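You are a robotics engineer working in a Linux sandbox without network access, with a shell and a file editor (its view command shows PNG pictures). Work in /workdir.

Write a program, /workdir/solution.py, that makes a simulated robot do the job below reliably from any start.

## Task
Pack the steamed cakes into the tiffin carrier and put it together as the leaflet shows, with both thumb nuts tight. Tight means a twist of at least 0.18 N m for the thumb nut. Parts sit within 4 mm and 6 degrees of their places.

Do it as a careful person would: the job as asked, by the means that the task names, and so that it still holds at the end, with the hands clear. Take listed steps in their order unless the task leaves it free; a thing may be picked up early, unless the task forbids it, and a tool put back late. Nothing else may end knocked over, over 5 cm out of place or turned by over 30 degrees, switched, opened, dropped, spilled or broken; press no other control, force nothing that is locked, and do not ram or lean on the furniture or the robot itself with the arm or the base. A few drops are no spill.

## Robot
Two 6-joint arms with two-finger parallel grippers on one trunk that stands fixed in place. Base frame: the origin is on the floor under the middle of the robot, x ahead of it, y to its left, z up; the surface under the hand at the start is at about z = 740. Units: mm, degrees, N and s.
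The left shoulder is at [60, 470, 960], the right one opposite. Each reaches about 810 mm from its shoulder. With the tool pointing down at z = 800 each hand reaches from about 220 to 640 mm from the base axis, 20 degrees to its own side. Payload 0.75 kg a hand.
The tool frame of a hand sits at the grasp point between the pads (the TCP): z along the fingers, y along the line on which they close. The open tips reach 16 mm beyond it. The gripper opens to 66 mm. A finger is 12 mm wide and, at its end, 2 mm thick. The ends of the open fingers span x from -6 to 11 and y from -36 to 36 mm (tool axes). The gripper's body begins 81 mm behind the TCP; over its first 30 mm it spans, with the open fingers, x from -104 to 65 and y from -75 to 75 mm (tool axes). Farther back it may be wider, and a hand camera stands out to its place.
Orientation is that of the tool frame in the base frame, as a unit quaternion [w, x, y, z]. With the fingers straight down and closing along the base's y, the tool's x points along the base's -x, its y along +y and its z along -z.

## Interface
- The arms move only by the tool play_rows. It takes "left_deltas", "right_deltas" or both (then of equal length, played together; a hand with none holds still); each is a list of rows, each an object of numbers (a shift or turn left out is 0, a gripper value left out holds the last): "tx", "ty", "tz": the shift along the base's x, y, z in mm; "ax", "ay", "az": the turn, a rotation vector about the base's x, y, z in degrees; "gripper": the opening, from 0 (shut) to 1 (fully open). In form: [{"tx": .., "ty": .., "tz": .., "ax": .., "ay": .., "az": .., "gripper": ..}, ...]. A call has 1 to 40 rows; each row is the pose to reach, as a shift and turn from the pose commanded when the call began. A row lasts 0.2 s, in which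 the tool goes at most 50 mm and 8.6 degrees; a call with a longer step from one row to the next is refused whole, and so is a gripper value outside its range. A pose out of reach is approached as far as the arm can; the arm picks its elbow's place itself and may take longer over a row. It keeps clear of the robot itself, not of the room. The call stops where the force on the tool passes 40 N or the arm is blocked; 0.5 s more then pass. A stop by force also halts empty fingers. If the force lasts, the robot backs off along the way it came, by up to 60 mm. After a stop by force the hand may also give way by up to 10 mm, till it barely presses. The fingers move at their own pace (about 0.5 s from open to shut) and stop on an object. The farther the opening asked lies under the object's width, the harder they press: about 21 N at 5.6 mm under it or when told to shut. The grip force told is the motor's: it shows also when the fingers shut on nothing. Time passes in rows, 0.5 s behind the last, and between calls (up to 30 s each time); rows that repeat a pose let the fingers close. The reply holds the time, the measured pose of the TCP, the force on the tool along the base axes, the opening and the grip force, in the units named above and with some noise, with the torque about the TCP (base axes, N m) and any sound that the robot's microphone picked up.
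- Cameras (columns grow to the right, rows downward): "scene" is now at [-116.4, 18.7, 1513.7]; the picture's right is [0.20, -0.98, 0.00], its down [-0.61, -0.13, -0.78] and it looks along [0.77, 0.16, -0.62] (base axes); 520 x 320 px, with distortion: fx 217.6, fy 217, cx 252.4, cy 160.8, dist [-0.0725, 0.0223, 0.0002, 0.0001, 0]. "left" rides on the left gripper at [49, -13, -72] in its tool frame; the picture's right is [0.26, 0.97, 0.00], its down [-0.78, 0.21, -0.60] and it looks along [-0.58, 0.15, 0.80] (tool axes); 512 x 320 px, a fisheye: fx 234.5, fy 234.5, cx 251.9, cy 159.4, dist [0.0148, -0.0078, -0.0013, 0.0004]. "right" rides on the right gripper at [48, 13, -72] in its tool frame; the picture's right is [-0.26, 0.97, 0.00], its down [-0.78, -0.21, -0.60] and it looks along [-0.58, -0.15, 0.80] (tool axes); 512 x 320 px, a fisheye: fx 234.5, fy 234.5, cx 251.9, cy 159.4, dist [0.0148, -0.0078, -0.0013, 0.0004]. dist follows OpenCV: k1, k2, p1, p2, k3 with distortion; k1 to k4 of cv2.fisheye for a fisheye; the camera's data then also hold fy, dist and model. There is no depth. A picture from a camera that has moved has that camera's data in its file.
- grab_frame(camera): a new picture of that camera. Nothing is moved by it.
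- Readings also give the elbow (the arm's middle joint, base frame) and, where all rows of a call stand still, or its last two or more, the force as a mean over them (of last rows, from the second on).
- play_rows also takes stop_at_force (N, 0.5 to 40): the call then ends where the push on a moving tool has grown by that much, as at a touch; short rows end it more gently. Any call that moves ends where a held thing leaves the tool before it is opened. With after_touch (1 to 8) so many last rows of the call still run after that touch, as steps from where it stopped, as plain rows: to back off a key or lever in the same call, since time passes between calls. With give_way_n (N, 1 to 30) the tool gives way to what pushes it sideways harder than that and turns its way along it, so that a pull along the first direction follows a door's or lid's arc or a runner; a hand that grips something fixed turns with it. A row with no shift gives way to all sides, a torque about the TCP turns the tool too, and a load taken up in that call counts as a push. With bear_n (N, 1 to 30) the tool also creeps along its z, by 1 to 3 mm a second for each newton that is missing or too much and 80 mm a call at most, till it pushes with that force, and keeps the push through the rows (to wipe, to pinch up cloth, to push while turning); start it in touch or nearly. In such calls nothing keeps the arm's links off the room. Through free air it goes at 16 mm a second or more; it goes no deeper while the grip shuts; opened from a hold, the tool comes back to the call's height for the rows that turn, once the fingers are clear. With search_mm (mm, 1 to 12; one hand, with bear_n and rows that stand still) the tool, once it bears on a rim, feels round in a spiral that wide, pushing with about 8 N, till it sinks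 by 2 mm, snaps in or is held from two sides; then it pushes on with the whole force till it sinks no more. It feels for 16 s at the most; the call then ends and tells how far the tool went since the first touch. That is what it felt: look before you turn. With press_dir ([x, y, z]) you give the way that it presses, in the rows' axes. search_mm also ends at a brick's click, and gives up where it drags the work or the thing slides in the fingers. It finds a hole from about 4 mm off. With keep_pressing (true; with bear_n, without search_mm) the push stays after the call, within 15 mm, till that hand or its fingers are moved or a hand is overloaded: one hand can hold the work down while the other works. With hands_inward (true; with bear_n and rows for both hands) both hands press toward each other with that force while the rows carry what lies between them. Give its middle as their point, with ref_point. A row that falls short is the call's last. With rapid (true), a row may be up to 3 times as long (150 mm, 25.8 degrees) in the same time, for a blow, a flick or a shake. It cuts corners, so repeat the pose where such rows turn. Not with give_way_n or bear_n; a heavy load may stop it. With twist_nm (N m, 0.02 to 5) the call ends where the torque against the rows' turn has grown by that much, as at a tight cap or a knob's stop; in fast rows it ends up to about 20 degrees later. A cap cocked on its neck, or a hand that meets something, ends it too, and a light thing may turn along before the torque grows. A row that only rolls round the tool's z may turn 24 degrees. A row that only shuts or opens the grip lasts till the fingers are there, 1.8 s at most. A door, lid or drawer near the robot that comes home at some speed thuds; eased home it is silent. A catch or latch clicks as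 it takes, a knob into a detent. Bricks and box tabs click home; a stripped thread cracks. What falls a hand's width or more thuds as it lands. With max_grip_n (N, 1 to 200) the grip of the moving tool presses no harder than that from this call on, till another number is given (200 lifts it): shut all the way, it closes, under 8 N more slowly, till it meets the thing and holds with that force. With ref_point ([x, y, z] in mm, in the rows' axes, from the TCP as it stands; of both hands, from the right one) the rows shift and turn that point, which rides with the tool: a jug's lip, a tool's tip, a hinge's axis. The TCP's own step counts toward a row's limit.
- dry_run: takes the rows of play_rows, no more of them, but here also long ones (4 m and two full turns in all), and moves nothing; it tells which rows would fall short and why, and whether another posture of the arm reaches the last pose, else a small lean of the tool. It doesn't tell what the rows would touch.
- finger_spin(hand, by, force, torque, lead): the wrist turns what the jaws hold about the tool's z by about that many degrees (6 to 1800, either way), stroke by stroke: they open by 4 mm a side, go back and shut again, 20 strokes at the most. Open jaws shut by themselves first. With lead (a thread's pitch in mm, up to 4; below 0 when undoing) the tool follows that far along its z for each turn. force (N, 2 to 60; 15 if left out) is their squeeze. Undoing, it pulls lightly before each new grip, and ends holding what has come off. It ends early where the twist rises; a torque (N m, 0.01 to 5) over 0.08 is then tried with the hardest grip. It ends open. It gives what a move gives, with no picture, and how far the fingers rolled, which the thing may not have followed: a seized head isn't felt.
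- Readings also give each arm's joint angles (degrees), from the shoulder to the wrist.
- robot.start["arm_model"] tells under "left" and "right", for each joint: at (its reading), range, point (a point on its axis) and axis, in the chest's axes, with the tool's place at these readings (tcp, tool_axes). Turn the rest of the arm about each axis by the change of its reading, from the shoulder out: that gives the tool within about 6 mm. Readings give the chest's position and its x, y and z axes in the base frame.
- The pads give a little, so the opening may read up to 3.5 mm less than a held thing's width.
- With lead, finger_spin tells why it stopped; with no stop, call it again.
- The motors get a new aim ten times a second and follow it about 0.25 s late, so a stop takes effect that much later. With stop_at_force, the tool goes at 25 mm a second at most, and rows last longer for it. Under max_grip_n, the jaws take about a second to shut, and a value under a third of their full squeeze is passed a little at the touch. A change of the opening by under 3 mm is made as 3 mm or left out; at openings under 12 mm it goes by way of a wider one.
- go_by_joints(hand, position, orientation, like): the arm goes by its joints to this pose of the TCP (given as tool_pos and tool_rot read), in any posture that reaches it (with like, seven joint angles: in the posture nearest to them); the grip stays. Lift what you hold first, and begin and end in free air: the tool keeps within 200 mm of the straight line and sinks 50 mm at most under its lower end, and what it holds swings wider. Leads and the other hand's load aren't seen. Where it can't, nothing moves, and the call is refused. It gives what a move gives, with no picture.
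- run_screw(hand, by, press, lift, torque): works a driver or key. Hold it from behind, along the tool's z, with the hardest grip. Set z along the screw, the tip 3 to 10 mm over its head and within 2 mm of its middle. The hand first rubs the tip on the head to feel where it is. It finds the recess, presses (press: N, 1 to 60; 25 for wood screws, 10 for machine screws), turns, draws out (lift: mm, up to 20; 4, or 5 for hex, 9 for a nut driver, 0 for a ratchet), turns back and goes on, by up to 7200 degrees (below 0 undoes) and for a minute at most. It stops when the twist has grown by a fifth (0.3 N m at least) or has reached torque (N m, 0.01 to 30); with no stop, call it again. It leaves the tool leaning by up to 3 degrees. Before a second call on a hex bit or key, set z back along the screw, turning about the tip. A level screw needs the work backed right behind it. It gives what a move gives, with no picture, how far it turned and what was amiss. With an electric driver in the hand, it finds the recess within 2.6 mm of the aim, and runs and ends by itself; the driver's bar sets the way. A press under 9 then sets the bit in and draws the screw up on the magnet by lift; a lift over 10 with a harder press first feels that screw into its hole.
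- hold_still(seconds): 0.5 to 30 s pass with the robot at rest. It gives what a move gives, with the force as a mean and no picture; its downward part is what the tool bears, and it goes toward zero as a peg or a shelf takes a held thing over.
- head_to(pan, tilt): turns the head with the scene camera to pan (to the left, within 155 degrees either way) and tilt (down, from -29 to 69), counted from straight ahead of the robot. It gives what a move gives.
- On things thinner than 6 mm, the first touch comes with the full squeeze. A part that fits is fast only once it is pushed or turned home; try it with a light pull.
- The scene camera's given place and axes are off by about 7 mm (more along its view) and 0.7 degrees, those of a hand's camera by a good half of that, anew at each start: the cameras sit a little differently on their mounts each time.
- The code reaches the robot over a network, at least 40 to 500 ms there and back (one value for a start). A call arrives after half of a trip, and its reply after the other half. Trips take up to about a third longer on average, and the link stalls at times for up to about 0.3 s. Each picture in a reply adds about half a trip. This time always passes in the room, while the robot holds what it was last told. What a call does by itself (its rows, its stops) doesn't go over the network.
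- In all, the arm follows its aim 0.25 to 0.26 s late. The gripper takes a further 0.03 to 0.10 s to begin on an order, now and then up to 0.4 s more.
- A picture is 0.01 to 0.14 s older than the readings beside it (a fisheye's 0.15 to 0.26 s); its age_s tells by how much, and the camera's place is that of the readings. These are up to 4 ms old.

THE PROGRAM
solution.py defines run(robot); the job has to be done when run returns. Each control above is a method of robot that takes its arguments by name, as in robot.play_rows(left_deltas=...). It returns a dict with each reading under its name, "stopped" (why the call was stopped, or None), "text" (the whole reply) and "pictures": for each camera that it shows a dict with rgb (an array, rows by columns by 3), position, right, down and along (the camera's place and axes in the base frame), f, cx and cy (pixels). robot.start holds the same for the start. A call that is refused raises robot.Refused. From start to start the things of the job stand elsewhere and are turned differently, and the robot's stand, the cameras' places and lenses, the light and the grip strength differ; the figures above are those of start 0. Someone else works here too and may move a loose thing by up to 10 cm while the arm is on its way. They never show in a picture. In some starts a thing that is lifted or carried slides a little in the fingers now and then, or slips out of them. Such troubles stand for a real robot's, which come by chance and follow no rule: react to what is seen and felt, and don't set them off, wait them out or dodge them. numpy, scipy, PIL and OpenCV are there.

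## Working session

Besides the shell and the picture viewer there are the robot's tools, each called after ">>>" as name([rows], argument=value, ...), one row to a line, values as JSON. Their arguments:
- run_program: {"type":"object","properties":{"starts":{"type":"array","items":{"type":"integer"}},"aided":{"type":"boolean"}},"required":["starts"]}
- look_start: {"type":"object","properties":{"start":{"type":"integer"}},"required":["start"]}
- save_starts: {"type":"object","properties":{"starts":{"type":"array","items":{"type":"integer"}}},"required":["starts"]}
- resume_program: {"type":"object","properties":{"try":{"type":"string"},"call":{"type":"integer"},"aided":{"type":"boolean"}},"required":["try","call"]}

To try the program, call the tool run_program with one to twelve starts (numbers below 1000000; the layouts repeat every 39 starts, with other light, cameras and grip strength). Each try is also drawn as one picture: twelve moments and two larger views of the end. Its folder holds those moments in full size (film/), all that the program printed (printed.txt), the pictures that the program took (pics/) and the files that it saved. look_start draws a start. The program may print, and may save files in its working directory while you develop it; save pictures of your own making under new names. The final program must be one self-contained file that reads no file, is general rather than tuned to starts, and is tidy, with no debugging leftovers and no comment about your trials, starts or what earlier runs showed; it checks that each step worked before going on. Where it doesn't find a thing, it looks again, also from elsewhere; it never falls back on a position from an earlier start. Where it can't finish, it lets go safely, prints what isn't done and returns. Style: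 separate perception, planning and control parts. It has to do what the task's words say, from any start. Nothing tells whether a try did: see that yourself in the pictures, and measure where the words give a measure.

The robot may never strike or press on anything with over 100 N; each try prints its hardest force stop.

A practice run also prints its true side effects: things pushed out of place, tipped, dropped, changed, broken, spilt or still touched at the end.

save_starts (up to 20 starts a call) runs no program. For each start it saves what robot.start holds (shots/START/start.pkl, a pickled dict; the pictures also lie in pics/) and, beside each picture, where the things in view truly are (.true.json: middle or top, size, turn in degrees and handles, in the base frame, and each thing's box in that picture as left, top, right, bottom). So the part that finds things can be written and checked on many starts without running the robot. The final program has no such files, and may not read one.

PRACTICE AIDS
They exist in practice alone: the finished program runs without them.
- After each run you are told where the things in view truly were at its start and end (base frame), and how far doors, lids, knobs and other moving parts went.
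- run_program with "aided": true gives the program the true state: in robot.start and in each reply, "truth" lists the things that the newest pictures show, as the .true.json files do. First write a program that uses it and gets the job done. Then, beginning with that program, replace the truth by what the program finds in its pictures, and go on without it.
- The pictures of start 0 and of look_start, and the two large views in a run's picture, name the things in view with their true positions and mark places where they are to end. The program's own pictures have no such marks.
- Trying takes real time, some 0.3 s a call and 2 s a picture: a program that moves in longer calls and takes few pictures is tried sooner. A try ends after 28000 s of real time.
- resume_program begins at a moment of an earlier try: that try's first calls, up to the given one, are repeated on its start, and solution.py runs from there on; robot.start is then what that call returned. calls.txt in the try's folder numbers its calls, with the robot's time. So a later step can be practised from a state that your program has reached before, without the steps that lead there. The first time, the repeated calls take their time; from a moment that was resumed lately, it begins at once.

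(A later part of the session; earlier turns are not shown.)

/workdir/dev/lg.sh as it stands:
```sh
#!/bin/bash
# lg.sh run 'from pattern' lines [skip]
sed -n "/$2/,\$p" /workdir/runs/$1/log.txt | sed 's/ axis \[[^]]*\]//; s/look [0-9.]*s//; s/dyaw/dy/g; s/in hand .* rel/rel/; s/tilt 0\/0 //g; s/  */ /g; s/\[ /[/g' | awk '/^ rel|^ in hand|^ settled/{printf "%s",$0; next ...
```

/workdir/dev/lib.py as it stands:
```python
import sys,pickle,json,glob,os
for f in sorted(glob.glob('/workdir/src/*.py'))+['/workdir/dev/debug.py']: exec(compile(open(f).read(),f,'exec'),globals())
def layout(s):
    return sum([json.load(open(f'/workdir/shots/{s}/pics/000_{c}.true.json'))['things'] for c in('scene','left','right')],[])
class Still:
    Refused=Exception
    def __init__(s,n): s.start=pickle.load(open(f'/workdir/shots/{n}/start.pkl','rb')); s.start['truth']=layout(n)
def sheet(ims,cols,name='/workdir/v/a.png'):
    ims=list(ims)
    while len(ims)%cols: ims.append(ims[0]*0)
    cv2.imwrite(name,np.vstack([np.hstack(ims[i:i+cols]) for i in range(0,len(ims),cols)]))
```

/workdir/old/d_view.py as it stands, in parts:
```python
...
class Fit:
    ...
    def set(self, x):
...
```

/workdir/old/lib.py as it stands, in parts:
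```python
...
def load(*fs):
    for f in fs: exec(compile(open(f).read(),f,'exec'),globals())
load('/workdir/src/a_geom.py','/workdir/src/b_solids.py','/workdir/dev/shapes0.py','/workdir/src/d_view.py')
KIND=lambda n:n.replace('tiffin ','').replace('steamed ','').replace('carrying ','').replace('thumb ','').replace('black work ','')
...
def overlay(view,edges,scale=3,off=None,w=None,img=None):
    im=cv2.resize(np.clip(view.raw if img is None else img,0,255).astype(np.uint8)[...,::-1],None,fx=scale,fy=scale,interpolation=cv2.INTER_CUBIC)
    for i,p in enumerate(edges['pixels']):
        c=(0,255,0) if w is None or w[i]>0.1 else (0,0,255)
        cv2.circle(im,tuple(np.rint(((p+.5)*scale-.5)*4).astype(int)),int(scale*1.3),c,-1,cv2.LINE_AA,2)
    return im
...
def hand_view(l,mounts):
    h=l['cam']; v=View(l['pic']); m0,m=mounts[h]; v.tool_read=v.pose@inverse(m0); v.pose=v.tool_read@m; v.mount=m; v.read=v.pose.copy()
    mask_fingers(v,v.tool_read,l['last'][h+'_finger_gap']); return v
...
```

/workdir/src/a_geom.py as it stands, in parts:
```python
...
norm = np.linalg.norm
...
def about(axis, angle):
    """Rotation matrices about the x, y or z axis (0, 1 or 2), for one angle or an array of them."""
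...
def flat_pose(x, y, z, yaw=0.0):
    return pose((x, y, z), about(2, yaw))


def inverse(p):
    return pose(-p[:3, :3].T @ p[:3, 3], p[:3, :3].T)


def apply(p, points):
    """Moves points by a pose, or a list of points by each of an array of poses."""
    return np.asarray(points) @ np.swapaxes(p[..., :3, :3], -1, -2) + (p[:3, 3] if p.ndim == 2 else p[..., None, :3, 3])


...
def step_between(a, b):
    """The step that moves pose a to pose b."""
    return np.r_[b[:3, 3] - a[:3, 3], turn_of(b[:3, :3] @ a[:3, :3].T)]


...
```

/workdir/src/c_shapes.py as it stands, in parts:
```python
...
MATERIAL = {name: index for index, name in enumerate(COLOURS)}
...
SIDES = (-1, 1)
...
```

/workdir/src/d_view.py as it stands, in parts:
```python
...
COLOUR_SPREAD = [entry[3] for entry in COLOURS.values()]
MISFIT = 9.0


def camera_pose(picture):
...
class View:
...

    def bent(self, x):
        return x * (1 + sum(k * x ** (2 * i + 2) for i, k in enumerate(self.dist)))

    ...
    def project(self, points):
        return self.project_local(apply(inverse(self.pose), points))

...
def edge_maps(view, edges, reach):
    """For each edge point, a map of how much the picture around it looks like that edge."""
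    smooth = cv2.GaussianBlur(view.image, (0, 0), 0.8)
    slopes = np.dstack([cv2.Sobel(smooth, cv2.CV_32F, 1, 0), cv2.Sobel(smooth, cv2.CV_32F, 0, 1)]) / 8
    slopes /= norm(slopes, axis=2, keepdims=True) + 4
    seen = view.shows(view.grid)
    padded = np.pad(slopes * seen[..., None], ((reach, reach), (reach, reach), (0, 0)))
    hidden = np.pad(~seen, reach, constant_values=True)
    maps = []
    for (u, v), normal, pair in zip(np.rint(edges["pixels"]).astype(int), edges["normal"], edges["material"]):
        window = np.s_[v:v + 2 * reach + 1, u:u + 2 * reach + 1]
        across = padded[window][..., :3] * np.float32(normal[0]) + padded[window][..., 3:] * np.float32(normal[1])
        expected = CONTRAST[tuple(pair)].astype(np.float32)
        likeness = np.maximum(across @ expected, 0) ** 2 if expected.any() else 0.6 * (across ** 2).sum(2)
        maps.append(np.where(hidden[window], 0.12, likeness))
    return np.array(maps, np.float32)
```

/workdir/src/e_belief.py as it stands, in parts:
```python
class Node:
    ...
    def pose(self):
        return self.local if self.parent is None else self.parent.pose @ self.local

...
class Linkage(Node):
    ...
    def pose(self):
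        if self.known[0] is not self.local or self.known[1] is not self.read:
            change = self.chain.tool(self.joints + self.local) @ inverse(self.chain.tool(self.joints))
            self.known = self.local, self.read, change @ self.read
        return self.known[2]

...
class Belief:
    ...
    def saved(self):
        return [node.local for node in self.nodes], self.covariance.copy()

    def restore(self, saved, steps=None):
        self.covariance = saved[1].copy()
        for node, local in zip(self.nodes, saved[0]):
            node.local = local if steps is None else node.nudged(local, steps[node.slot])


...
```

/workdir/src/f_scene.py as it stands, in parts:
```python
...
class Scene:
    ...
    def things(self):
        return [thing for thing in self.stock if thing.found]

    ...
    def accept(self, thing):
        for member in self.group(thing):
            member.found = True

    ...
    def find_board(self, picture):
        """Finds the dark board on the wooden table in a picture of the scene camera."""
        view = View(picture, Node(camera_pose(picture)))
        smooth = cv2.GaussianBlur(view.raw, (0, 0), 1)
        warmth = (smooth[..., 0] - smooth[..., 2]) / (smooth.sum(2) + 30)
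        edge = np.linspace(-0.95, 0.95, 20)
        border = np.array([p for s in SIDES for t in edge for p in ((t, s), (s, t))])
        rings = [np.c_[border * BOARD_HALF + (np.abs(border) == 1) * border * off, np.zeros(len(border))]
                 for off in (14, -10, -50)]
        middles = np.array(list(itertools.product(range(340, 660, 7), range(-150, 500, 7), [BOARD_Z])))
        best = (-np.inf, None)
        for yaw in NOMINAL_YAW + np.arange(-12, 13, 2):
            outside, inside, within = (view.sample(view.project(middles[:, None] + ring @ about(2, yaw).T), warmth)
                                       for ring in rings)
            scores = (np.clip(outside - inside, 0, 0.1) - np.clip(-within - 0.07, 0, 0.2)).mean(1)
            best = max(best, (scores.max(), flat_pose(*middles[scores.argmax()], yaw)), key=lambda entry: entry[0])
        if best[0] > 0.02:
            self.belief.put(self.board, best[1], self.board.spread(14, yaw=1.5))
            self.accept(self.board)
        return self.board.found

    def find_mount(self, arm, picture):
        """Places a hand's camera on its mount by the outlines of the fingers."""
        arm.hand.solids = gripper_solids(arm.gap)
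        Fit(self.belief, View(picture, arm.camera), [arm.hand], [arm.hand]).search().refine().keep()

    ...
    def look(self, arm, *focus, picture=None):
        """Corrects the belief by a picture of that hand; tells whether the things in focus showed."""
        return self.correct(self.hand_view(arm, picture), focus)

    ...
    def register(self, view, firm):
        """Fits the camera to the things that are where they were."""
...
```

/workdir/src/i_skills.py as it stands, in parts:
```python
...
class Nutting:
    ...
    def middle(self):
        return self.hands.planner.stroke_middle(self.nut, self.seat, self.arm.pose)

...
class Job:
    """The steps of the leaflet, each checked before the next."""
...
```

```bash
cd /workdir/dev; cat > t11.py <<'E'
from lib import *
DRAW=False
class S(Still):
    n=0;t=0;truth=None
for s in map(int,sys.argv[1:]):
    R=S(s); job=Job(R); sc=job.scene; st=R.start; t0=time.process_time()
    if not sc.find_board(st['pictures']['scene']): print(s,'no board'); continue
    for a in job.rig.arms: sc.find_mount(a,st['pictures'][a.name])
    T=st['truth']; b=[t for t in T if 'board' in t['name']][0]; out=[]; b0=(sc.board.place-b['centre'])[:2]
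    for a in job.rig.arms:
        sc.look(a,picture=st['pictures'][a.name]); c,sh=sc.seen[sc.board]
        # how well the true layout, moved as the board is, fits this camera
        view=sc.last; ch=sc.board.pose@inverse(flat_pose(*b['centre'][:2],749,b['yaw']+180*round((-90-b['yaw'])/180)))
        errs=[min((norm(middle(t)[:2]-apply(ch,np.array(x['centre'],float))[:2]) for x in T if KIND(x['name'])==t.kind),default=0) for t in sc.things[2:]]
        out.append(f'{a.name[0]} {c:3.0f} {sh:.2f} n{len(errs)} err {np.median(errs) if errs else 0:.0f}/{max(errs,default=0):.0f} turn {norm(step_between(a.linkage.read,a.pose)[3:]):.1f}')
        if os.environ.get('DRAW'): cv2.imwrite(f'/tmp/o{s}{a.name[0]}.jpg',overlay(view,sc.things,1))
    print(s,b0.round(0),(sc.board.place-b['centre'])[:2].round(0),' | '.join(out),f'{time.process_time()-t0:.0f}s',flush=True)
E
export OMP_NUM_THREADS=1; (DRAW=1 timeout 570 python3 t11.py $(seq 0 2 78) > /tmp/a0.txt &  DRAW=1 timeout 570 python3 t11.py $(seq 1 2 78) > /tmp/a1.txt; wait); sort -n /tmp/a0.txt /tmp/a1.txt | tee /tmp/base.txt
```

```text
0 [6. 1.] [1. 7.] l 341 0.74 n4 err 1/2 turn 5.0 | r 272 0.71 n10 err 2/4 turn 9.3 11s
1 [12.  1.] [-1. -3.] l 264 0.77 n3 err 2/2 turn 2.3 | r 268 0.78 n8 err 1/2 turn 2.9 7s
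2 [-21.  17.] [-2. -3.] l 279 0.95 n8 err 1/4 turn 5.5 | r  89 0.96 n10 err 1/5 turn 3.0 12s
3 [11.  9.] [ 7. 10.] l 355 0.83 n6 err 1/1 turn 6.9 | r 240 0.86 n9 err 2/3 turn 3.8 8s
4 [-2.  6.] [-1.  1.] l 219 0.88 n9 err 1/2 turn 1.4 | r 255 0.90 n12 err 1/3 turn 3.1 10s
5 [-15.  -6.] [ 0. -2.] l 364 0.59 n8 err 1/2 turn 2.9 | r 217 0.90 n9 err 0/1 turn 6.2 7s
6 [11. -8.] [4. 5.] l 361 0.88 n4 err 3/4 turn 1.6 | r 255 0.84 n9 err 2/3 turn 1.9 10s
7 [7. 8.] [4. 6.] l 363 0.74 n6 err 1/2 turn 3.0 | r 171 0.97 n9 err 1/1 turn 1.9 8s
8 [19. 17.] [ 1. 23.] l 359 0.56 n7 err 24/24 turn 4.9 | r 210 0.55 n11 err 21/22 turn 3.2 8s
9 [ -2. -13.] [ 5. -4.] l 306 0.71 n4 err 3/4 turn 4.5 | r 278 0.81 n8 err 2/3 turn 2.6 6s
10 [16.  4.] [-1. -1.] l 386 0.92 n9 err 1/4 turn 4.4 | r 258 0.63 n11 err 1/4 turn 4.6 12s
11 [-1.  3.] [0. 5.] l 333 0.73 n7 err 2/3 turn 1.4 | r 221 0.90 n10 err 1/3 turn 4.4 7s
12 [ 2. 10.] [1. 3.] l 276 0.64 n7 err 2/2 turn 4.6 | r 236 0.56 n11 err 2/3 turn 3.6 12s
13 [7. 2.] [ 1. -3.] l 360 0.91 n8 err 3/3 turn 6.1 | r 282 0.68 n10 err 2/2 turn 2.3 8s
14 [ 0. -1.] [-0. -1.] l 209 0.92 n6 err 2/2 turn 2.0 | r 242 0.90 n9 err 1/2 turn 4.8 12s
15 [-14.  -6.] [-1.  3.] l 408 0.78 n9 err 1/7 turn 4.3 | r 186 0.89 n9 err 1/5 turn 5.3 8s
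16 [ -2. -13.] [-5. -8.] l 276 0.88 n3 err 1/3 turn 4.6 | r 283 0.45 n7 err 27/43 turn 3.6 12s
17 [ 9. 23.] [4. 8.] l 375 0.79 n5 err 5/10 turn 3.0 | r 249 0.84 n8 err 3/9 turn 2.3 6s
18 [6. 3.] [ 5. 13.] l 398 0.53 n7 err 1/2 turn 5.9 | r 196 0.83 n10 err 1/2 turn 5.8 10s
19 [0. 8.] [1. 1.] l 227 0.83 n10 err 1/10 turn 1.4 | r  84 1.00 n11 err 1/11 turn 2.5 9s
20 [3. 7.] [4. 2.] l 388 0.88 n7 err 2/2 turn 5.4 | r 159 0.96 n9 err 2/3 turn 1.7 9s
21 [ 0. -1.] [ 2. -4.] l 310 0.80 n9 err 1/3 turn 1.5 | r 237 0.62 n11 err 1/3 turn 4.4 8s
22 [18. -4.] [ 5. -2.] l 380 0.72 n5 err 2/2 turn 3.7 | r 255 0.73 n10 err 2/3 turn 2.9 7s
23 [ 6. -4.] [ 4. -1.] l 395 0.58 n8 err 1/2 turn 1.5 | r 268 0.96 n10 err 1/1 turn 3.1 11s
24 [ 12. -14.] [ 1. -4.] l 336 0.83 n5 err 0/2 turn 3.4 | r 241 0.84 n7 err 1/3 turn 5.0 9s
25 [-2.  0.] [4. 5.] l 298 0.89 n3 err 3/3 turn 1.7 | r 270 0.96 n9 err 1/2 turn 3.8 6s
26 [11.  4.] [ 4. -1.] l 405 0.64 n7 err 3/5 turn 2.9 | r 275 0.63 n11 err 3/5 turn 4.1 12s
27 [-7. -5.] [1. 9.] l 364 0.83 n6 err 1/3 turn 1.7 | r 157 0.91 n8 err 1/2 turn 3.5 9s
28 [15.  0.] [ 2. -3.] l 371 0.77 n6 err 2/3 turn 0.8 | r 268 0.60 n9 err 2/4 turn 1.5 7s
29 [  8. -19.] [ 7. -9.] l 365 0.70 n7 err 2/5 turn 2.9 | r 235 0.78 n8 err 2/5 turn 5.6 6s
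30 [  7. -13.] [6. 1.] l 320 0.90 n8 err 1/2 turn 1.8 | r 256 0.90 n9 err 1/1 turn 5.0 10s
31 [5. 2.] [4. 4.] l 389 0.91 n5 err 2/3 turn 2.6 | r 269 0.91 n10 err 1/3 turn 3.2 8s
32 [-2.  6.] [-4.  2.] l 343 0.72 n6 err 1/3 turn 4.0 | r 221 0.72 n10 err 1/3 turn 3.4 8s
33 [19.  1.] [3. 1.] l 359 0.56 n7 err 1/1 turn 1.5 | r 235 0.86 n10 err 1/3 turn 2.6 7s
34 [-9. -6.] [ 3. -2.] l 354 0.72 n5 err 1/2 turn 3.1 | r 252 0.68 n7 err 1/2 turn 4.1 7s
35 [-22.   1.] [ 3. -1.] l 377 0.73 n7 err 1/1 turn 3.0 | r 295 0.87 n11 err 1/2 turn 2.5 8s
36 [ 15. -16.] [ 6. -5.] l 372 0.91 n8 err 1/4 turn 4.6 | r 116 1.00 n11 err 3/5 turn 2.5 7s
37 [-2. 15.] [2. 5.] l 387 0.72 n3 err 3/3 turn 5.0 | r 223 0.89 n7 err 1/2 turn 6.7 11s
38 [ 6. 17.] [-6.  5.] l 360 0.59 n6 err 2/4 turn 3.4 | r 135 0.74 n9 err 3/3 turn 5.7 11s
39 [6. 1.] [-2.  2.] l 381 0.86 n7 err 1/3 turn 5.0 | r 269 0.91 n10 err 1/3 turn 8.8 9s
40 [-9.  1.] [-2.  1.] l 348 0.73 n4 err 1/1 turn 2.7 | r 257 0.64 n8 err 1/2 turn 3.3 9s
41 [-14.   3.] [-1. -4.] l 371 0.87 n9 err 1/3 turn 4.9 | r  91 0.93 n10 err 1/3 turn 2.9 10s
42 [-10.   9.] [ 4. 11.] l 392 0.90 n8 err 1/3 turn 6.6 | r 123 0.98 n9 err 1/2 turn 2.8 8s
43 [12. 20.] [-1. -2.] l 393 0.93 n7 err 1/2 turn 2.0 | r 246 0.88 n9 err 1/2 turn 2.9 9s
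44 [-1.  1.] [4. 0.] l 343 0.61 n7 err 3/4 turn 2.8 | r 216 0.93 n9 err 1/2 turn 5.9 7s
45 [11. 13.] [4. 7.] l 308 0.81 n4 err 4/5 turn 1.6 | r 272 0.94 n8 err 3/4 turn 1.8 9s
46 [ 28. -13.] [ 6. -0.] l 283 0.78 n8 err 1/2 turn 3.0 | r 164 0.88 n10 err 1/1 turn 3.4 10s
47 [ -2. -18.] [-1. -6.] l 342 0.74 n6 err 1/3 turn 4.9 | r 214 0.77 n9 err 0/4 turn 3.0 7s
48 [-2.  8.] [ 6. -1.] l 338 0.75 n4 err 3/4 turn 4.2 | r 288 0.81 n8 err 2/3 turn 3.0 9s
49 [-12.  18.] [-5.  3.] l 384 0.88 n8 err 2/3 turn 3.6 | r 171 0.71 n11 err 1/3 turn 4.6 11s
50 [ 6. 10.] [-2.  5.] l 320 0.66 n10 err 4/11 turn 1.4 | r 256 0.48 n11 err 3/9 turn 4.8 9s
51 [-5.  3.] [0. 7.] l 333 0.57 n8 err 1/2 turn 2.9 | r 197 0.95 n10 err 2/3 turn 4.4 7s
52 [  7. -12.] [ 2. -9.] l 297 0.96 n8 err 0/2 turn 5.6 | r 115 0.98 n10 err 1/2 turn 2.9 10s
53 [-7. -8.] [ 1. -0.] l 235 0.94 n6 err 1/1 turn 1.8 | r 154 0.89 n10 err 1/285 turn 4.4 13s
54 [  0. -20.] [-11.   6.] l 285 0.82 n7 err 7/11 turn 4.2 | r 222 0.65 n9 err 6/11 turn 5.5 10s
55 [12.  1.] [-2. -3.] l 297 0.77 n3 err 3/3 turn 4.4 | r 284 0.70 n8 err 3/4 turn 3.5 7s
56 [ -5. -19.] [5. 2.] l 384 0.83 n5 err 3/3 turn 2.9 | r 267 0.87 n9 err 2/2 turn 2.4 9s
58 [ 7. 15.] [1. 2.] l 236 0.84 n9 err 1/7 turn 1.3 | r 200 0.90 n13 err 1/6 turn 2.2 11s
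60 [28. -1.] [7. 2.] l 138 0.72 n7 err 1/3 turn 1.5 | r 242 0.74 n10 err 2/3 turn 4.1 11s
62 [ 13. -25.] [ 4. -5.] l 353 0.60 n7 err 1/2 turn 1.3 | r 143 0.92 n9 err 1/2 turn 3.9 6s
64 [-16. -14.] [-75. -20.] l 351 0.47 n2 err 48/48 turn 5.7 | r 274 0.47 n5 err 43/48 turn 4.8 19s
66 [ 0. 23.] [3. 9.] l 371 0.93 n7 err 2/4 turn 1.5 | r 107 0.93 n9 err 1/2 turn 3.0 9s
68 [ 8. -5.] [ 6. -2.] l 366 0.65 n7 err 3/5 turn 3.8 | r 235 0.69 n8 err 2/5 turn 4.5 7s
70 [ 33. -12.] [8. 0.] l 315 0.79 n3 err 3/5 turn 3.3 | r 248 0.86 n7 err 1/3 turn 3.2 8s
72 [5. 8.] [3. 4.] l 341 0.73 n6 err 2/3 turn 1.7 | r 210 0.82 n9 err 2/3 turn 2.4 8s
74 [-1.  1.] [ 5. -1.] l 353 0.95 n4 err 2/2 turn 2.8 | r 273 0.62 n9 err 1/11 turn 2.0 7s
76 [-16.   1.] [4. 1.] l 358 0.85 n3 err 4/4 turn 4.3 | r 249 0.72 n8 err 1/4 turn 6.9 8s
78 [13.  1.] [2. 5.] l 350 0.81 n6 err 1/1 turn 4.9 | r 135 0.90 n8 err 1/2 turn 9.6 7sTraceback (most recent call last):
  File "/workdir/dev/t11.py", line 9, in <module>
    T=st['truth']; b=[t for t in T if 'board' in t['name']][0]; out=[]; b0=(sc.board.place-b['centre'])[:2]
                     ~~~~~~~~~~~~~~~~~~~~~~~~~~~~~~~~~~~~~~^^^
IndexError: list index out of range
```

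```bash
cd /workdir/dev; python3 -c "
import cv2,numpy as np
ims=[cv2.putText(cv2.imread(f'/tmp/o{n}.jpg'),n,(5,18),0,.6,(0,0,255),2) for n in '8l 64l 54l 50r 33l 53r'.split()]
cv2.imwrite('../v/a.png',cv2.resize(np.vstack([np.hstack(ims[i:i+2]) for i in (0,2,4)]),None,fx=1.2,fy=1.2,interpolation=cv2.INTER_CUBIC))"
```

```text
(no output)
```

View /workdir/v/a.png

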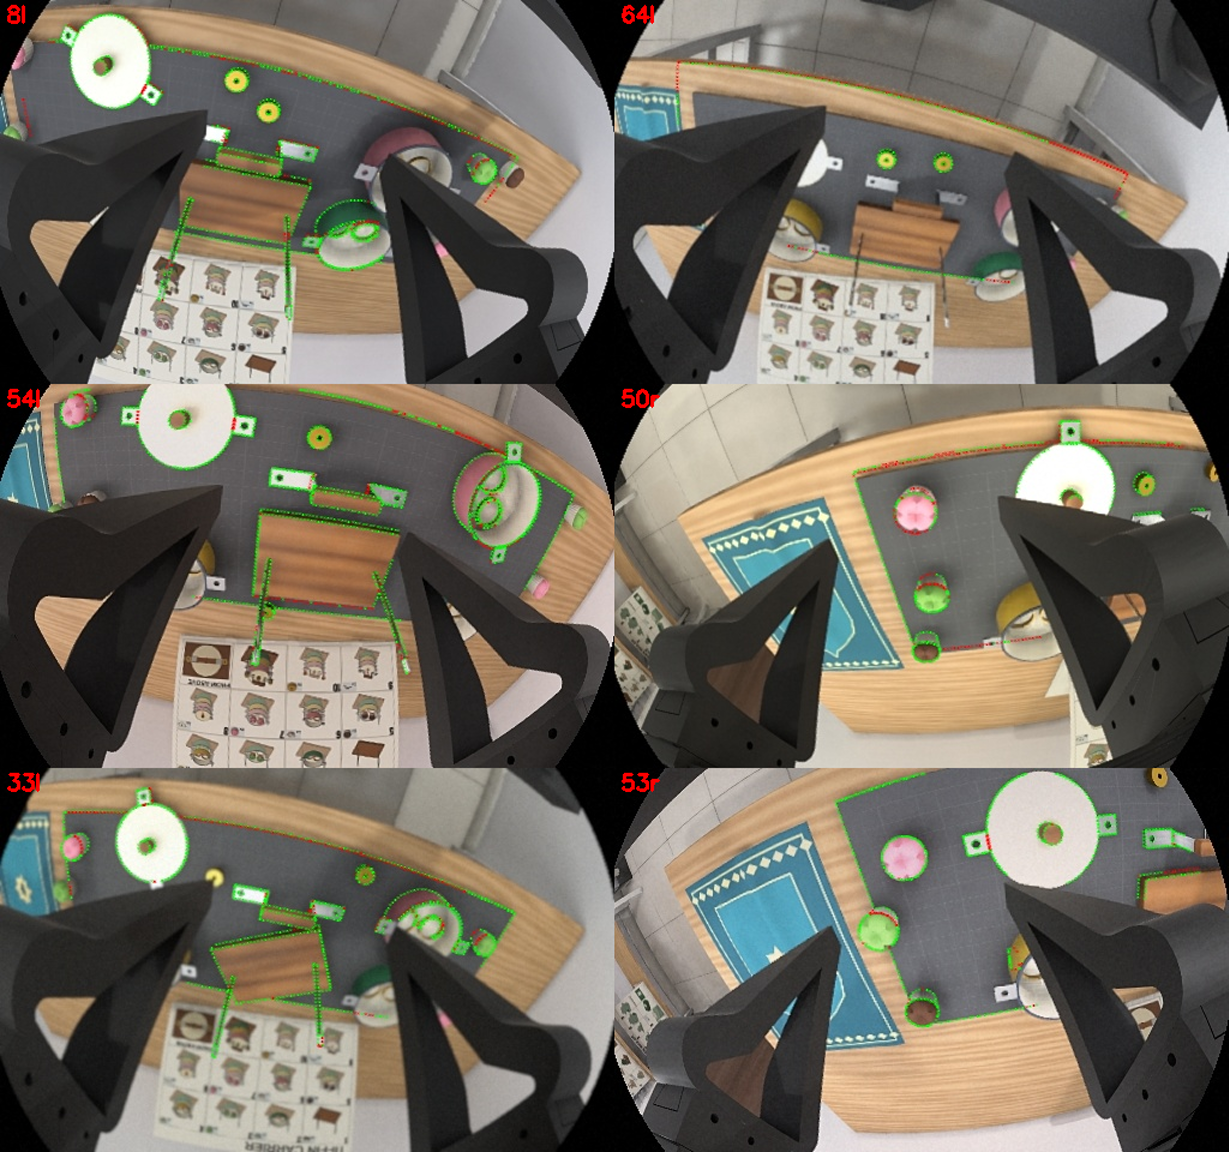

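```bash
cd /workdir; mkdir -p old/src_v7; cp src/*.py old/src_v7/; cd dev; cat > t12.py <<'E'
from lib import *
DRAW=False
class S(Still):
    n=0;t=0;truth=None
if os.environ.get('X'): exec(open(os.environ['X']).read())
bad=0;res=[]
for s in map(int,sys.argv[1:]):
    R=S(s); job=Job(R); sc=job.scene; st=R.start
    T=st['truth']; b=[t for t in T if 'board' in t['name']]
    if not b: continue
    b=b[0]; out=[]; f=f'/tmp/pre{s}.pkl'
    if os.path.exists(f): restore_=pickle.load(open(f,'rb')); job.rig.belief.restore(restore_); sc.accept(sc.board)
    else:
        sc.find_board(st['pictures']['scene'])
        for a in job.rig.arms: sc.find_mount(a,st['pictures'][a.name])
        pickle.dump(job.rig.belief.saved(),open(f,'wb'))
    t0=time.process_time(); worst=0
    for a in job.rig.arms:
        view=sc.hand_view(a,st['pictures'][a.name]); sc.register(view,[sc.board]); c,sh=sc.seen[sc.board]
        ch=sc.board.pose@inverse(flat_pose(*b['centre'][:2],749,b['yaw']+180*round((-90-b['yaw'])/180)))
        J=[x for x in json.load(open(f'/workdir/shots/{s}/pics/000_{a.name}.true.json'))['things'] if ('cake' in x['name'] or 'nut' in x['name']) and x.get('box')]
        e=[norm(view.project(apply(ch,np.array(x['centre'],float)))-(np.array(x['box'][:2])+x['box'][2:])/2) for x in J]
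        e=np.median(e) if e else 0; worst=max(worst,e); res.append(e)
        out.append(f'{a.name[0]} {c:3.0f} {sh:.2f} px {e:.1f}')
        if os.environ.get('DRAW'): cv2.imwrite(f'/tmp/o{s}{a.name[0]}.jpg',overlay(view,sc.things,1))
    if worst>3.5: print(s,(sc.board.place-b['centre'])[:2].round(0),' | '.join(out),f'{time.process_time()-t0:.1f}s',flush=True)
print('median',np.median(res).round(2),'n>3.5',(np.array(res)>3.5).sum(),'of',len(res))
E
cat > two.sh <<'E'
#!/bin/bash
export OMP_NUM_THREADS=1; (timeout 570 python3 $1 $(seq 0 2 ${2:-78}) > /tmp/a0.txt 2>&1 & timeout 570 python3 $1 $(seq 1 2 ${2:-78}) > /tmp/a1.txt 2>&1; wait); sort -n /tmp/a0.txt /tmp/a1.txt
E
chmod +x two.sh; time ./two.sh t12.py
```

```text
median 1.39 n>3.5 14 of 80
median 1.42 n>3.5 8 of 70
1 [  1. -12.] l 264 0.77 px 2.7 | r 298 0.66 px 30.9 0.4s
5 [ 1. -8.] l 364 0.59 px 0.8 | r 248 0.62 px 25.1 0.4s
8 [ 1. 20.] l 359 0.56 px 7.0 | r 268 0.40 px 9.3 0.4s
10 [-0. -2.] l 386 0.92 px 1.9 | r 299 0.53 px 23.7 0.4s
15 [-1. -1.] l 408 0.78 px 1.1 | r 268 0.51 px 26.6 0.4s
16 [ -5. -14.] l 276 0.88 px 1.8 | r 293 0.46 px 13.3 0.4s
24 [  1. -15.] l 336 0.83 px 2.9 | r 254 0.70 px 27.7 0.3s
38 [-4.  6.] l 360 0.59 px 3.9 | r 138 0.83 px 1.7 0.3s
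40 [-3. -5.] l 348 0.73 px 1.2 | r 272 0.43 px 31.2 0.3s
44 [ 3. -3.] l 343 0.61 px 1.1 | r 266 0.59 px 25.2 0.3s
47 [ 1. -5.] l 342 0.74 px 4.7 | r 273 0.57 px 1.5 0.3s
50 [-3. 15.] l 320 0.66 px 3.9 | r 273 0.82 px 1.7 0.3s
51 [3. 5.] l 333 0.57 px 1.8 | r 279 0.71 px 3.7 0.4s
54 [-11.   7.] l 285 0.82 px 3.5 | r 258 0.66 px 2.6 0.3s
59 [-10.   7.] l 356 0.44 px 20.6 | r 285 0.50 px 21.0 0.3s
62 [  7. -18.] l 353 0.60 px 1.8 | r 120 0.77 px 34.4 0.3s
63 [-0. -5.] l 357 0.77 px 1.4 | r 261 0.60 px 26.1 0.3s
64 [-73. -19.] l 351 0.47 px 17.5 | r 275 0.45 px 24.0 0.3s
78 [4. 0.] l 350 0.81 px 0.8 | r 136 0.90 px 4.0 0.3s
real	1m13.405s
user	1m57.966s
sys	0m17.437s
```

```bash
cd /workdir; python3 - <<'E'
import re
p='src/d_view.py'; s=open(p).read()
s=s.replace('''    def bent(self, x):''','''    @functools.cached_property
    def warmth(self):
        """How much redder than blue each pixel is; this tells the wooden table from the board in any light."""
        smooth = cv2.GaussianBlur(self.raw, (0, 0), 1)
        return (smooth[..., 0] - smooth[..., 2]) / (smooth.sum(2) + 30)

    def bent(self, x):''')
s=s.replace('''    maps = []
    for (u, v), normal''','''    warmth, maps = np.pad(view.warmth, reach + 5, mode="edge"), []
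    for (u, v), normal''')
s=s.replace('''        maps.append(np.where(hidden''','''        if set(pair) <= BOARD_OUTWARDS:
            du, dv = np.rint(5 * normal * np.sign(pair[1] - pair[0])).astype(int)
            inside, outside = (warmth[5 + s * dv:, 5 + s * du:][window] for s in SIDES)
            likeness = likeness * np.clip((outside - inside) / 0.06, 0, 1)
        maps.append(np.where(hidden''')
s=s.replace('''MISFIT = 9.0
''','''MISFIT = 9.0
BOARD_OUTWARDS = {MATERIAL[name] for name in ("board", "board side", "table")}      # numbered in this order
''')
open(p,'w').write(s)
p='src/f_scene.py'; s=open(p).read()
s=s.replace('''        smooth = cv2.GaussianBlur(view.raw, (0, 0), 1)
        warmth = (smooth[..., 0] - smooth[..., 2]) / (smooth.sum(2) + 30)
''','')
s=s.replace("about(2, yaw).T), warmth)","about(2, yaw).T), view.warmth)")
open(p,'w').write(s)
E
cd dev; time DRAW=1 ./two.sh t12.py
```

```text
median 1.31 n>3.5 2 of 70
median 1.31 n>3.5 4 of 80
38 [-5.  6.] l 360 0.62 px 4.2 | r 138 0.81 px 1.9 0.3s
47 [ 1. -5.] l 342 0.74 px 4.6 | r 273 0.57 px 1.5 0.4s
50 [-3. 15.] l 317 0.67 px 4.0 | r 275 0.81 px 1.7 0.4s
51 [3. 5.] l 333 0.57 px 1.8 | r 278 0.71 px 3.7 0.4s
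54 [-11.   7.] l 285 0.82 px 3.6 | r 258 0.66 px 2.6 0.4s
78 [4. 0.] l 350 0.81 px 0.8 | r 134 0.90 px 4.1 0.3s
real	0m15.108s
user	0m27.187s
sys	0m0.830s
```

```bash
cd /workdir; for r in runs/019_* runs/021_*; do echo -n "${r:5} "; grep -A1 -e '-- fit' $r/log.txt | grep ' look ' | grep -v cake | sed 's/.*frame \([0-9inf]*\) \([0-9.]*\) [^;]*; \([a-z]*\) .*/\3:\1,\2/' | tr '\n' ' '; echo; done; for r in runs/019_* runs/021_*; do echo -n "${r:5} "; awk '/-- fit/{n=0} / rel /{n++} /PLAN/{k=$2} /THREADED/{printf "%s:%d ",k,n} /does not go down/{printf "%s:X%d ",k,n}' $r/log.txt; echo; done
```

```text
019_start0 green:77,0.79 yellow:107,0.93 yellow:213,0.84 pink:121,0.78 pink:149,0.77 cover:0,0.00 handle:96,1.00 nut:610,0.64 nut:456,0.59 nut:489,0.62 nut:505,0.60 nut:508,0.63 nut:490,0.67 
019_start13 green:107,0.89 yellow:176,0.94 pink:229,0.83 cover:0,0.00 cover:24,0.92 handle:127,0.96 nut:302,0.77 nut:199,0.82 
019_start3 green:104,0.87 yellow:141,0.91 pink:147,0.91 cover:0,0.00 handle:98,0.99 nut:248,0.81 nut:187,0.80 
019_start8 yellow:32,0.53 pink:111,0.68 cover:0,0.00 cover:12,0.50 cover:14,0.93 handle:85,1.00 nut:227,0.73 nut:203,0.90 
021_start1 green:75,0.91 yellow:0,0.00 yellow:133,0.92 yellow:127,0.93 pink:116,0.87 cover:0,0.00 cover:0,0.00 handle:99,0.96 nut:536,0.72 nut:179,0.87 
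021_start14 green:102,0.88 yellow:142,0.96 pink:140,0.91 pink:105,0.92 cover:9,0.89 handle:74,1.00 handle:89,1.00 nut:241,0.88 nut:265,0.79 
021_start16 green:2,1.00 
021_start19 yellow:131,0.91 pink:185,0.85 pink:168,0.93 cover:18,0.67 handle:105,0.96 nut:709,0.67 nut:284,0.74 nut:252,0.80 
021_start22 green:83,0.95 yellow:0,0.00 pink:158,0.92 cover:0,0.00 handle:96,1.00 nut:233,0.84 nut:185,0.92 
021_start27 green:95,0.77 yellow:112,0.95 pink:124,0.82 cover:0,0.00 handle:88,0.99 nut:219,0.76 nut:189,0.83 
021_start34 green:94,0.94 
021_start5 green:105,0.86 yellow:143,0.92 pink:161,0.85 cover:0,0.00 handle:123,0.95 nut:252,0.86 nut:217,0.88 
019_start0 green:3 yellow:5 yellow:3 pink:3 pink:3 cover:3 handle:3 nut:3 nut:9 
019_start13 green:3 yellow:3 pink:3 cover:7 cover:3 handle:3 nut:5 nut:5 
019_start3 green:3 yellow:3 pink:3 cover:3 handle:3 nut:3 nut:3 
019_start8 green:3 yellow:3 pink:3 cover:3 cover:3 cover:3 handle:3 nut:3 nut:5 
021_start1 green:26 yellow:X28 yellow:5 pink:5 cover:X28 cover:12 handle:4 nut:3 nut:13 
021_start14 green:5 yellow:9 pink:X28 pink:5 cover:17 handle:X19 handle:14 nut:5 nut:3 
021_start16 green:5 
021_start19 green:X28 green:5 yellow:5 pink:X27 pink:5 cover:4 handle:4 nut:3 nut:3 nut:3 
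021_start22 green:5 yellow:5 pink:5 cover:4 handle:4 nut:3 nut:3 
021_start27 green:5 yellow:5 pink:5 cover:7 handle:4 nut:5 nut:3 
021_start34 green:5 
021_start5 green:5 yellow:5 pink:5 cover:4 handle:4 nut:7 nut:19 
```

```bash
cd /workdir; f(){ dev/lg.sh $1 "$2" $3 $4 | sed 's/true\[[^]]*\]//g; s/ dy -*[0-9]*//g; s/tilt [0-9]*\/[0-9]* //g; s/BAD.*\])\?  *rel/rel/; s/ t=[0-9]*//; s/  */ /g' | cut -c1-175; }; f 021_start14 '== put the handle' 30 3; echo; f 021_start1 '== put the cover' 36 3
```

```text
 TAKE handle True gap 17.0
 [377] handle 238 0.79 tilt 22/21; in hand [-24.6 1.1 51.3] gap 17.0
 PLAN handle [408. 282.6 781.7] yaw -91.5 tilt 21.7 left held -> seat [505.3 279.8 919. ] yaw 90.3 tilt 0.0 cost 1.2 lean 37>33 (0.0s)
 -- fit [377]
 [380] frame 74 1.00 ; handle 242 0.70 tilt 1/1; rel [-0.4 2.9 205.5] yaw -179.8 tilt 0.6 F [1.8, -0.7, -0.6]
 [382] frame 82 1.00 ; handle 242 0.71 tilt 0/1; rel [0.1 0.7 193.4] yaw -179.9 tilt 0.1 F [4.1, -0.7, -0.7] settled [0.6 -0.1 1.4 -0. -0.1 0.1]
 [384] frame 87 1.00 ; handle 243 0.70 tilt 0/1; rel [-0.3 2.6 187.4] yaw -179.9 tilt 0.4 F [3.6, 2.0, 8.6]
 [386] frame 82 0.99 ; handle 234 0.75 tilt 1/1; rel [-0.9 3.3 194. ] yaw -179.8 tilt 0.6 F [-1.1, 0.3, -2.8] settled [-0.3 0.6 -0.1 0. -0.1 -0. ]
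 [390] frame 89 0.99 ; handle 242 0.52 tilt 0/3; rel [-0.1 1.8 183.8] yaw -179.4 tilt 0.5 F [5.7, 0.1, 4.9]
 [392] frame 84 0.99 ; handle 244 0.53 tilt 0/3; rel [-0.4 1.4 191. ] yaw -179.4 tilt 0.4 F [6.5, -1.2, -1.0] settled [-0.8 1.5 0.3 -0.1 0.1 0.1]
 [396] frame 88 1.00 ; handle 237 0.51 tilt 0/3; rel [-0.2 2.3 184. ] yaw -179.4 tilt 0.4 F [-2.3, 2.1, 3.9]
 [398] frame 93 1.00 ; handle 236 0.53 tilt 0/3; rel [-0.5 3.4 189.7] yaw -178.7 tilt 0.1 F [4.4, 0.3, 0.8] settled [0.2 -0.3 1.1 -0. 0.1 0.1]
 [401] frame 112 0.91 ; handle 234 0.53 tilt 0/4; rel [-0.7 2.5 182.9] yaw -179.2 tilt 0.5 F [-0.7, 1.4, 3.8]
 [403] frame 89 0.99 ; handle 232 0.56 tilt 0/4; rel [-0.6 2.6 189.7] yaw -179.1 tilt 0.3 F [3.1, 0.3, -1.2] settled [0.4 0.5 -0.5 0.1 0. 0. ]
 [407] frame 100 0.90 ; handle 231 0.55 tilt 0/4; rel [-0.5 1.8 183.4] yaw -179.7 tilt 0.5 F [4.3, 1.0, 2.8]
 [409] frame 82 1.00 ; handle 232 0.57 tilt 1/4; rel [-0.4 0.2 193.3] yaw -179.9 tilt 0.6 F [-3.5, 0.5, -3.5] settled [1.1 0.9 -0.6 0.1 -0.1 0.2]
 [413] frame 90 1.00 ; handle 233 0.54 tilt 0/4; rel [-0.4 2.1 183.8] yaw -179.6 tilt 0.5 F [0.4, 1.0, 2.2]
 [415] frame 85 1.00 ; handle 237 0.52 tilt 0/4; rel [-1.4 2.4 190.3] yaw -179.4 tilt 0.1 F [-1.2, 0.4, -1.4] settled [1.4 0.5 0.4 0. -0.1 0.2]
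 [419] frame 109 0.89 ; handle 231 0.54 tilt 1/5; rel [-0.9 2.3 182.9] yaw -179.4 tilt 0.7 F [-4.4, 1.4, 0.8]
 [421] frame 85 1.00 ; handle 236 0.53 tilt 0/5; rel [-1.8 2.5 190.2] yaw -179.2 tilt 0.2 F [-1.4, -1.1, -2.5] settled [-0.6 1.1 1.5 0. -0.1 -0. ]
 [425] frame 107 0.99 ; handle 227 0.58 tilt 1/4; rel [0.1 3.8 184.1] yaw -178.8 tilt 0.7 F [-5.8, 2.5, 2.9]
 [427] frame 88 1.00 ; handle 231 0.71 tilt 1/4; rel [0.9 3.9 190.8] yaw -178.7 tilt 1.3 F [2.7, -0.7, 0.1] settled [0.4 0.4 1. 0.1 0. -0. ]
 [430] frame 102 1.00 ; handle 207 0.68 tilt 1/3; rel [1.5 3.9 186.3] yaw -179.2 tilt 0.7 F [-1.2, 1.8, 7.4]
PRINT Trying again: the handle does not go down the rods.
 PLAN handle [509.3 277.9 935.2] yaw 90.8 tilt 0.8 left held -> park [439.8 530.6 749. ] yaw 0.0 tilt 0.0 cost 6.2 lean 34>33 (0.2s)
 [434] handle 235 0.67 tilt 1/3; in hand [-22.4 1.5 49.1] gap 17.0 settled [-0.4 -0.1 0.4 -0. 0.1 -0.1]
 [439] handle 330 0.75 ; 
 PLAN handle [441.5 530. 749. ] yaw 0.5 tilt 0.0 left pick -> seat [505.4 280.7 919. ] yaw 89.8 tilt 0.0 cost 1.0 lean 22>22 (0.0s)
 [441] handle 309 0.74 ; settled [-0.2 -1.3 0.6 0. 0.1 -0.2]
 TAKE handle True gap 17.0

 FOUND cover [505.5 -110.5 749. ] yaw -88.6 tilt 0.0 
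 TAKE cover False gap 45.5
 PLAN cover [505.5 -110.5 749. ] yaw -88.6 tilt 0.0 right pick -> park [441.2 -35.3 749. ] yaw 45.0 tilt 0.0 cost 10.7 lean 12>12 (0.5s)
 [574] cover 243 0.95 ; settled [0.7 -0.9 2.5 -0.1 -0.1 -0.2]
 TAKE cover True gap 20.8
 [578] cover 236 0.93 ; in hand [-1.5 -0.4 25.6] gap 20.8
 PLAN cover [506.7 -111.7 776.8] yaw -89.0 tilt 0.3 right held -> park [441.1 -25.4 749. ] yaw -75.0 tilt 0.0 cost 8.2 lean 12>12 (0.2s)
 [580] cover 237 0.94 tilt 0/1; in hand [-1.5 -0.4 25.7] gap 20.8 settled [0.4 0.3 -0.3 0.1 -0.2 -0. ]
 [585] cover 260 0.93 ; 
 PLAN cover [443. -24.3 749. ] yaw -75.0 tilt 0.0 left pick -> seat [568.4 378.7 915. ] yaw 88.7 tilt 0.0 cost 6.0 lean 24>24 (0.1s)
 [589] cover 253 0.91 ; settled [-0.6 -0.8 0.8 -0.2 0.1 -0. ]
 TAKE cover True gap 20.8
 [594] cover 227 0.90 tilt 1/0; in hand [-3.5 -0.4 23.2] gap 20.8
 PLAN cover [443.2 -24.7 775. ] yaw -74.9 tilt 1.4 left held -> seat [568.3 378.7 915. ] yaw -91.3 tilt 0.0 cost 2.4 lean 24>24 (0.0s)
 -- fit [594]
 [598] frame 0 0.00 ; cover 229 0.96 tilt 0/1; rel [-0.4 0.6 206.5] yaw 0.1 tilt 0.3 F [-3.1, 1.1, -2.3]
 [600] frame 0 0.00 ; cover 229 0.93 tilt 0/1; rel [0.5 0.4 194.9] yaw -0.0 tilt 0.3 F [-1.7, 0.4, -1.2] settled [0.3 0. 1. -0. -0. 0.1]
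 [603] frame 16 0.56 ; cover 226 0.87 tilt 1/2; rel [0.6 1.5 178.4] yaw -0.4 tilt 0.9 F [-1.6, 0.4, -1.3]
 [605] frame 24 0.88 ; cover 223 0.88 tilt 1/3; rel [-0.8 1.7 168.8] yaw -0.4 tilt 1.4 F [3.5, 0.1, 4.3]
 [607] frame 29 0.86 ; cover 212 0.94 tilt 1/2; rel [-0.4 -0.2 173.7] yaw -0.4 tilt 1.4 F [-2.8, 0.3, -3.2] settled [0. 1.1 0.3 0.2 0. 0. ]
 [611] frame 31 0.90 ; cover 213 0.92 tilt 0/1; rel [-0.7 0.3 177.8] yaw -0.0 tilt 0.1 F [-1.3, 0.4, -1.6]
 [613] frame 24 0.71 ; cover 221 0.92 tilt 1/2; rel [0.1 2.1 170.4] yaw -0.5 tilt 0.6 F [-0.1, 1.2, 4.4]
 [615] frame 17 0.47 ; cover 229 0.93 tilt 0/1; rel [-0.1 2. 176.4] yaw -0.5 tilt 0.4 F [0.6, -0.5, -1.2] settled [0.5 -0.8 1. -0. -0.1 0.1]
 [619] frame 15 0.60 ; cover 228 0.90 tilt 0/2; rel [0.8 1.2 177.7] yaw -0.4 tilt 0.2 F [4.4, -0.9, -0.5]
 [621] frame 21 0.81 ; cover 224 0.89 tilt 1/2; rel [0.7 2. 170.5] yaw -0.6 tilt 0.9 F [1.6, -0.2, 4.6]
 [623] frame 17 0.71 ; cover 229 0.89 tilt 1/2; rel [0.2 1.5 175.8] yaw -0.3 tilt 0.6 F [-1.2, 0.8, -3.2] settled [1.1 -0.3 2.3 0.1 -0.2 0. ]
 [627] frame 26 1.00 ; cover 216 0.88 tilt 0/2; rel [1.2 0.5 179.3] yaw -0.4 tilt 0.4 F [4.4, 0.0, -0.3]
 [629] frame 23 0.78 ; cover 222 0.64 tilt 1/4; rel [0.5 1.4 170. ] yaw -0.3 tilt 0.8 F [-0.1, 1.1, 0.8]
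 [631] frame 21 0.86 ; cover 228 0.77 tilt 1/3; rel [1.1 1.5 177.4] yaw -0.4 tilt 1.4 F [-1.2, 1.1, -3.4] settled [0.8 0.4 2.7 0. -0.4 0.1]
 [635] frame 35 0.97 ; cover 218 0.73 tilt 0/3; rel [0.9 -0.6 179.3] yaw -0.4 tilt 0.1 F [-6.9, 1.6, -3.4]
 [637] frame 20 0.80 ; cover 227 0.71 tilt 1/3; rel [0.7 1.8 171. ] yaw -0.2 tilt 0.8 F [4.0, 0.9, 5.2]
 [639] frame 18 0.67 ; cover 231 0.82 tilt 1/3; rel [0.7 1.9 176.8] yaw -0.5 tilt 0.9 F [-0.3, 0.5, -2.8] settled [0.3 0.4 0.8 0.2 0.1 -0. ]
 [642] frame 34 0.88 ; cover 218 0.82 tilt 1/3; rel [1. 0.8 178.8] yaw 0.1 tilt 0.8 F [5.4, 0.0, 0.2]
 [644] frame 22 0.59 ; cover 226 0.74 tilt 1/3; rel [0.8 1.5 170.7] yaw -0.2 tilt 1.2 F [-3.8, 1.8, 0.8]
 [646] frame 42 0.90 ; cover 230 0.84 tilt 1/2; rel [0.6 0.3 176.7] yaw -0.1 tilt 1.1 F [-2.6, 0.4, -2.5] settled [-0.3 -0.6 0.6 -0.3 0.1 -0. ]
 [649] frame 39 0.97 ; cover 236 0.87 tilt 0/1; rel [0.6 -0.2 180.6] yaw 0.3 tilt 0.5 F [-2.9, -0.2, -1.1]
```

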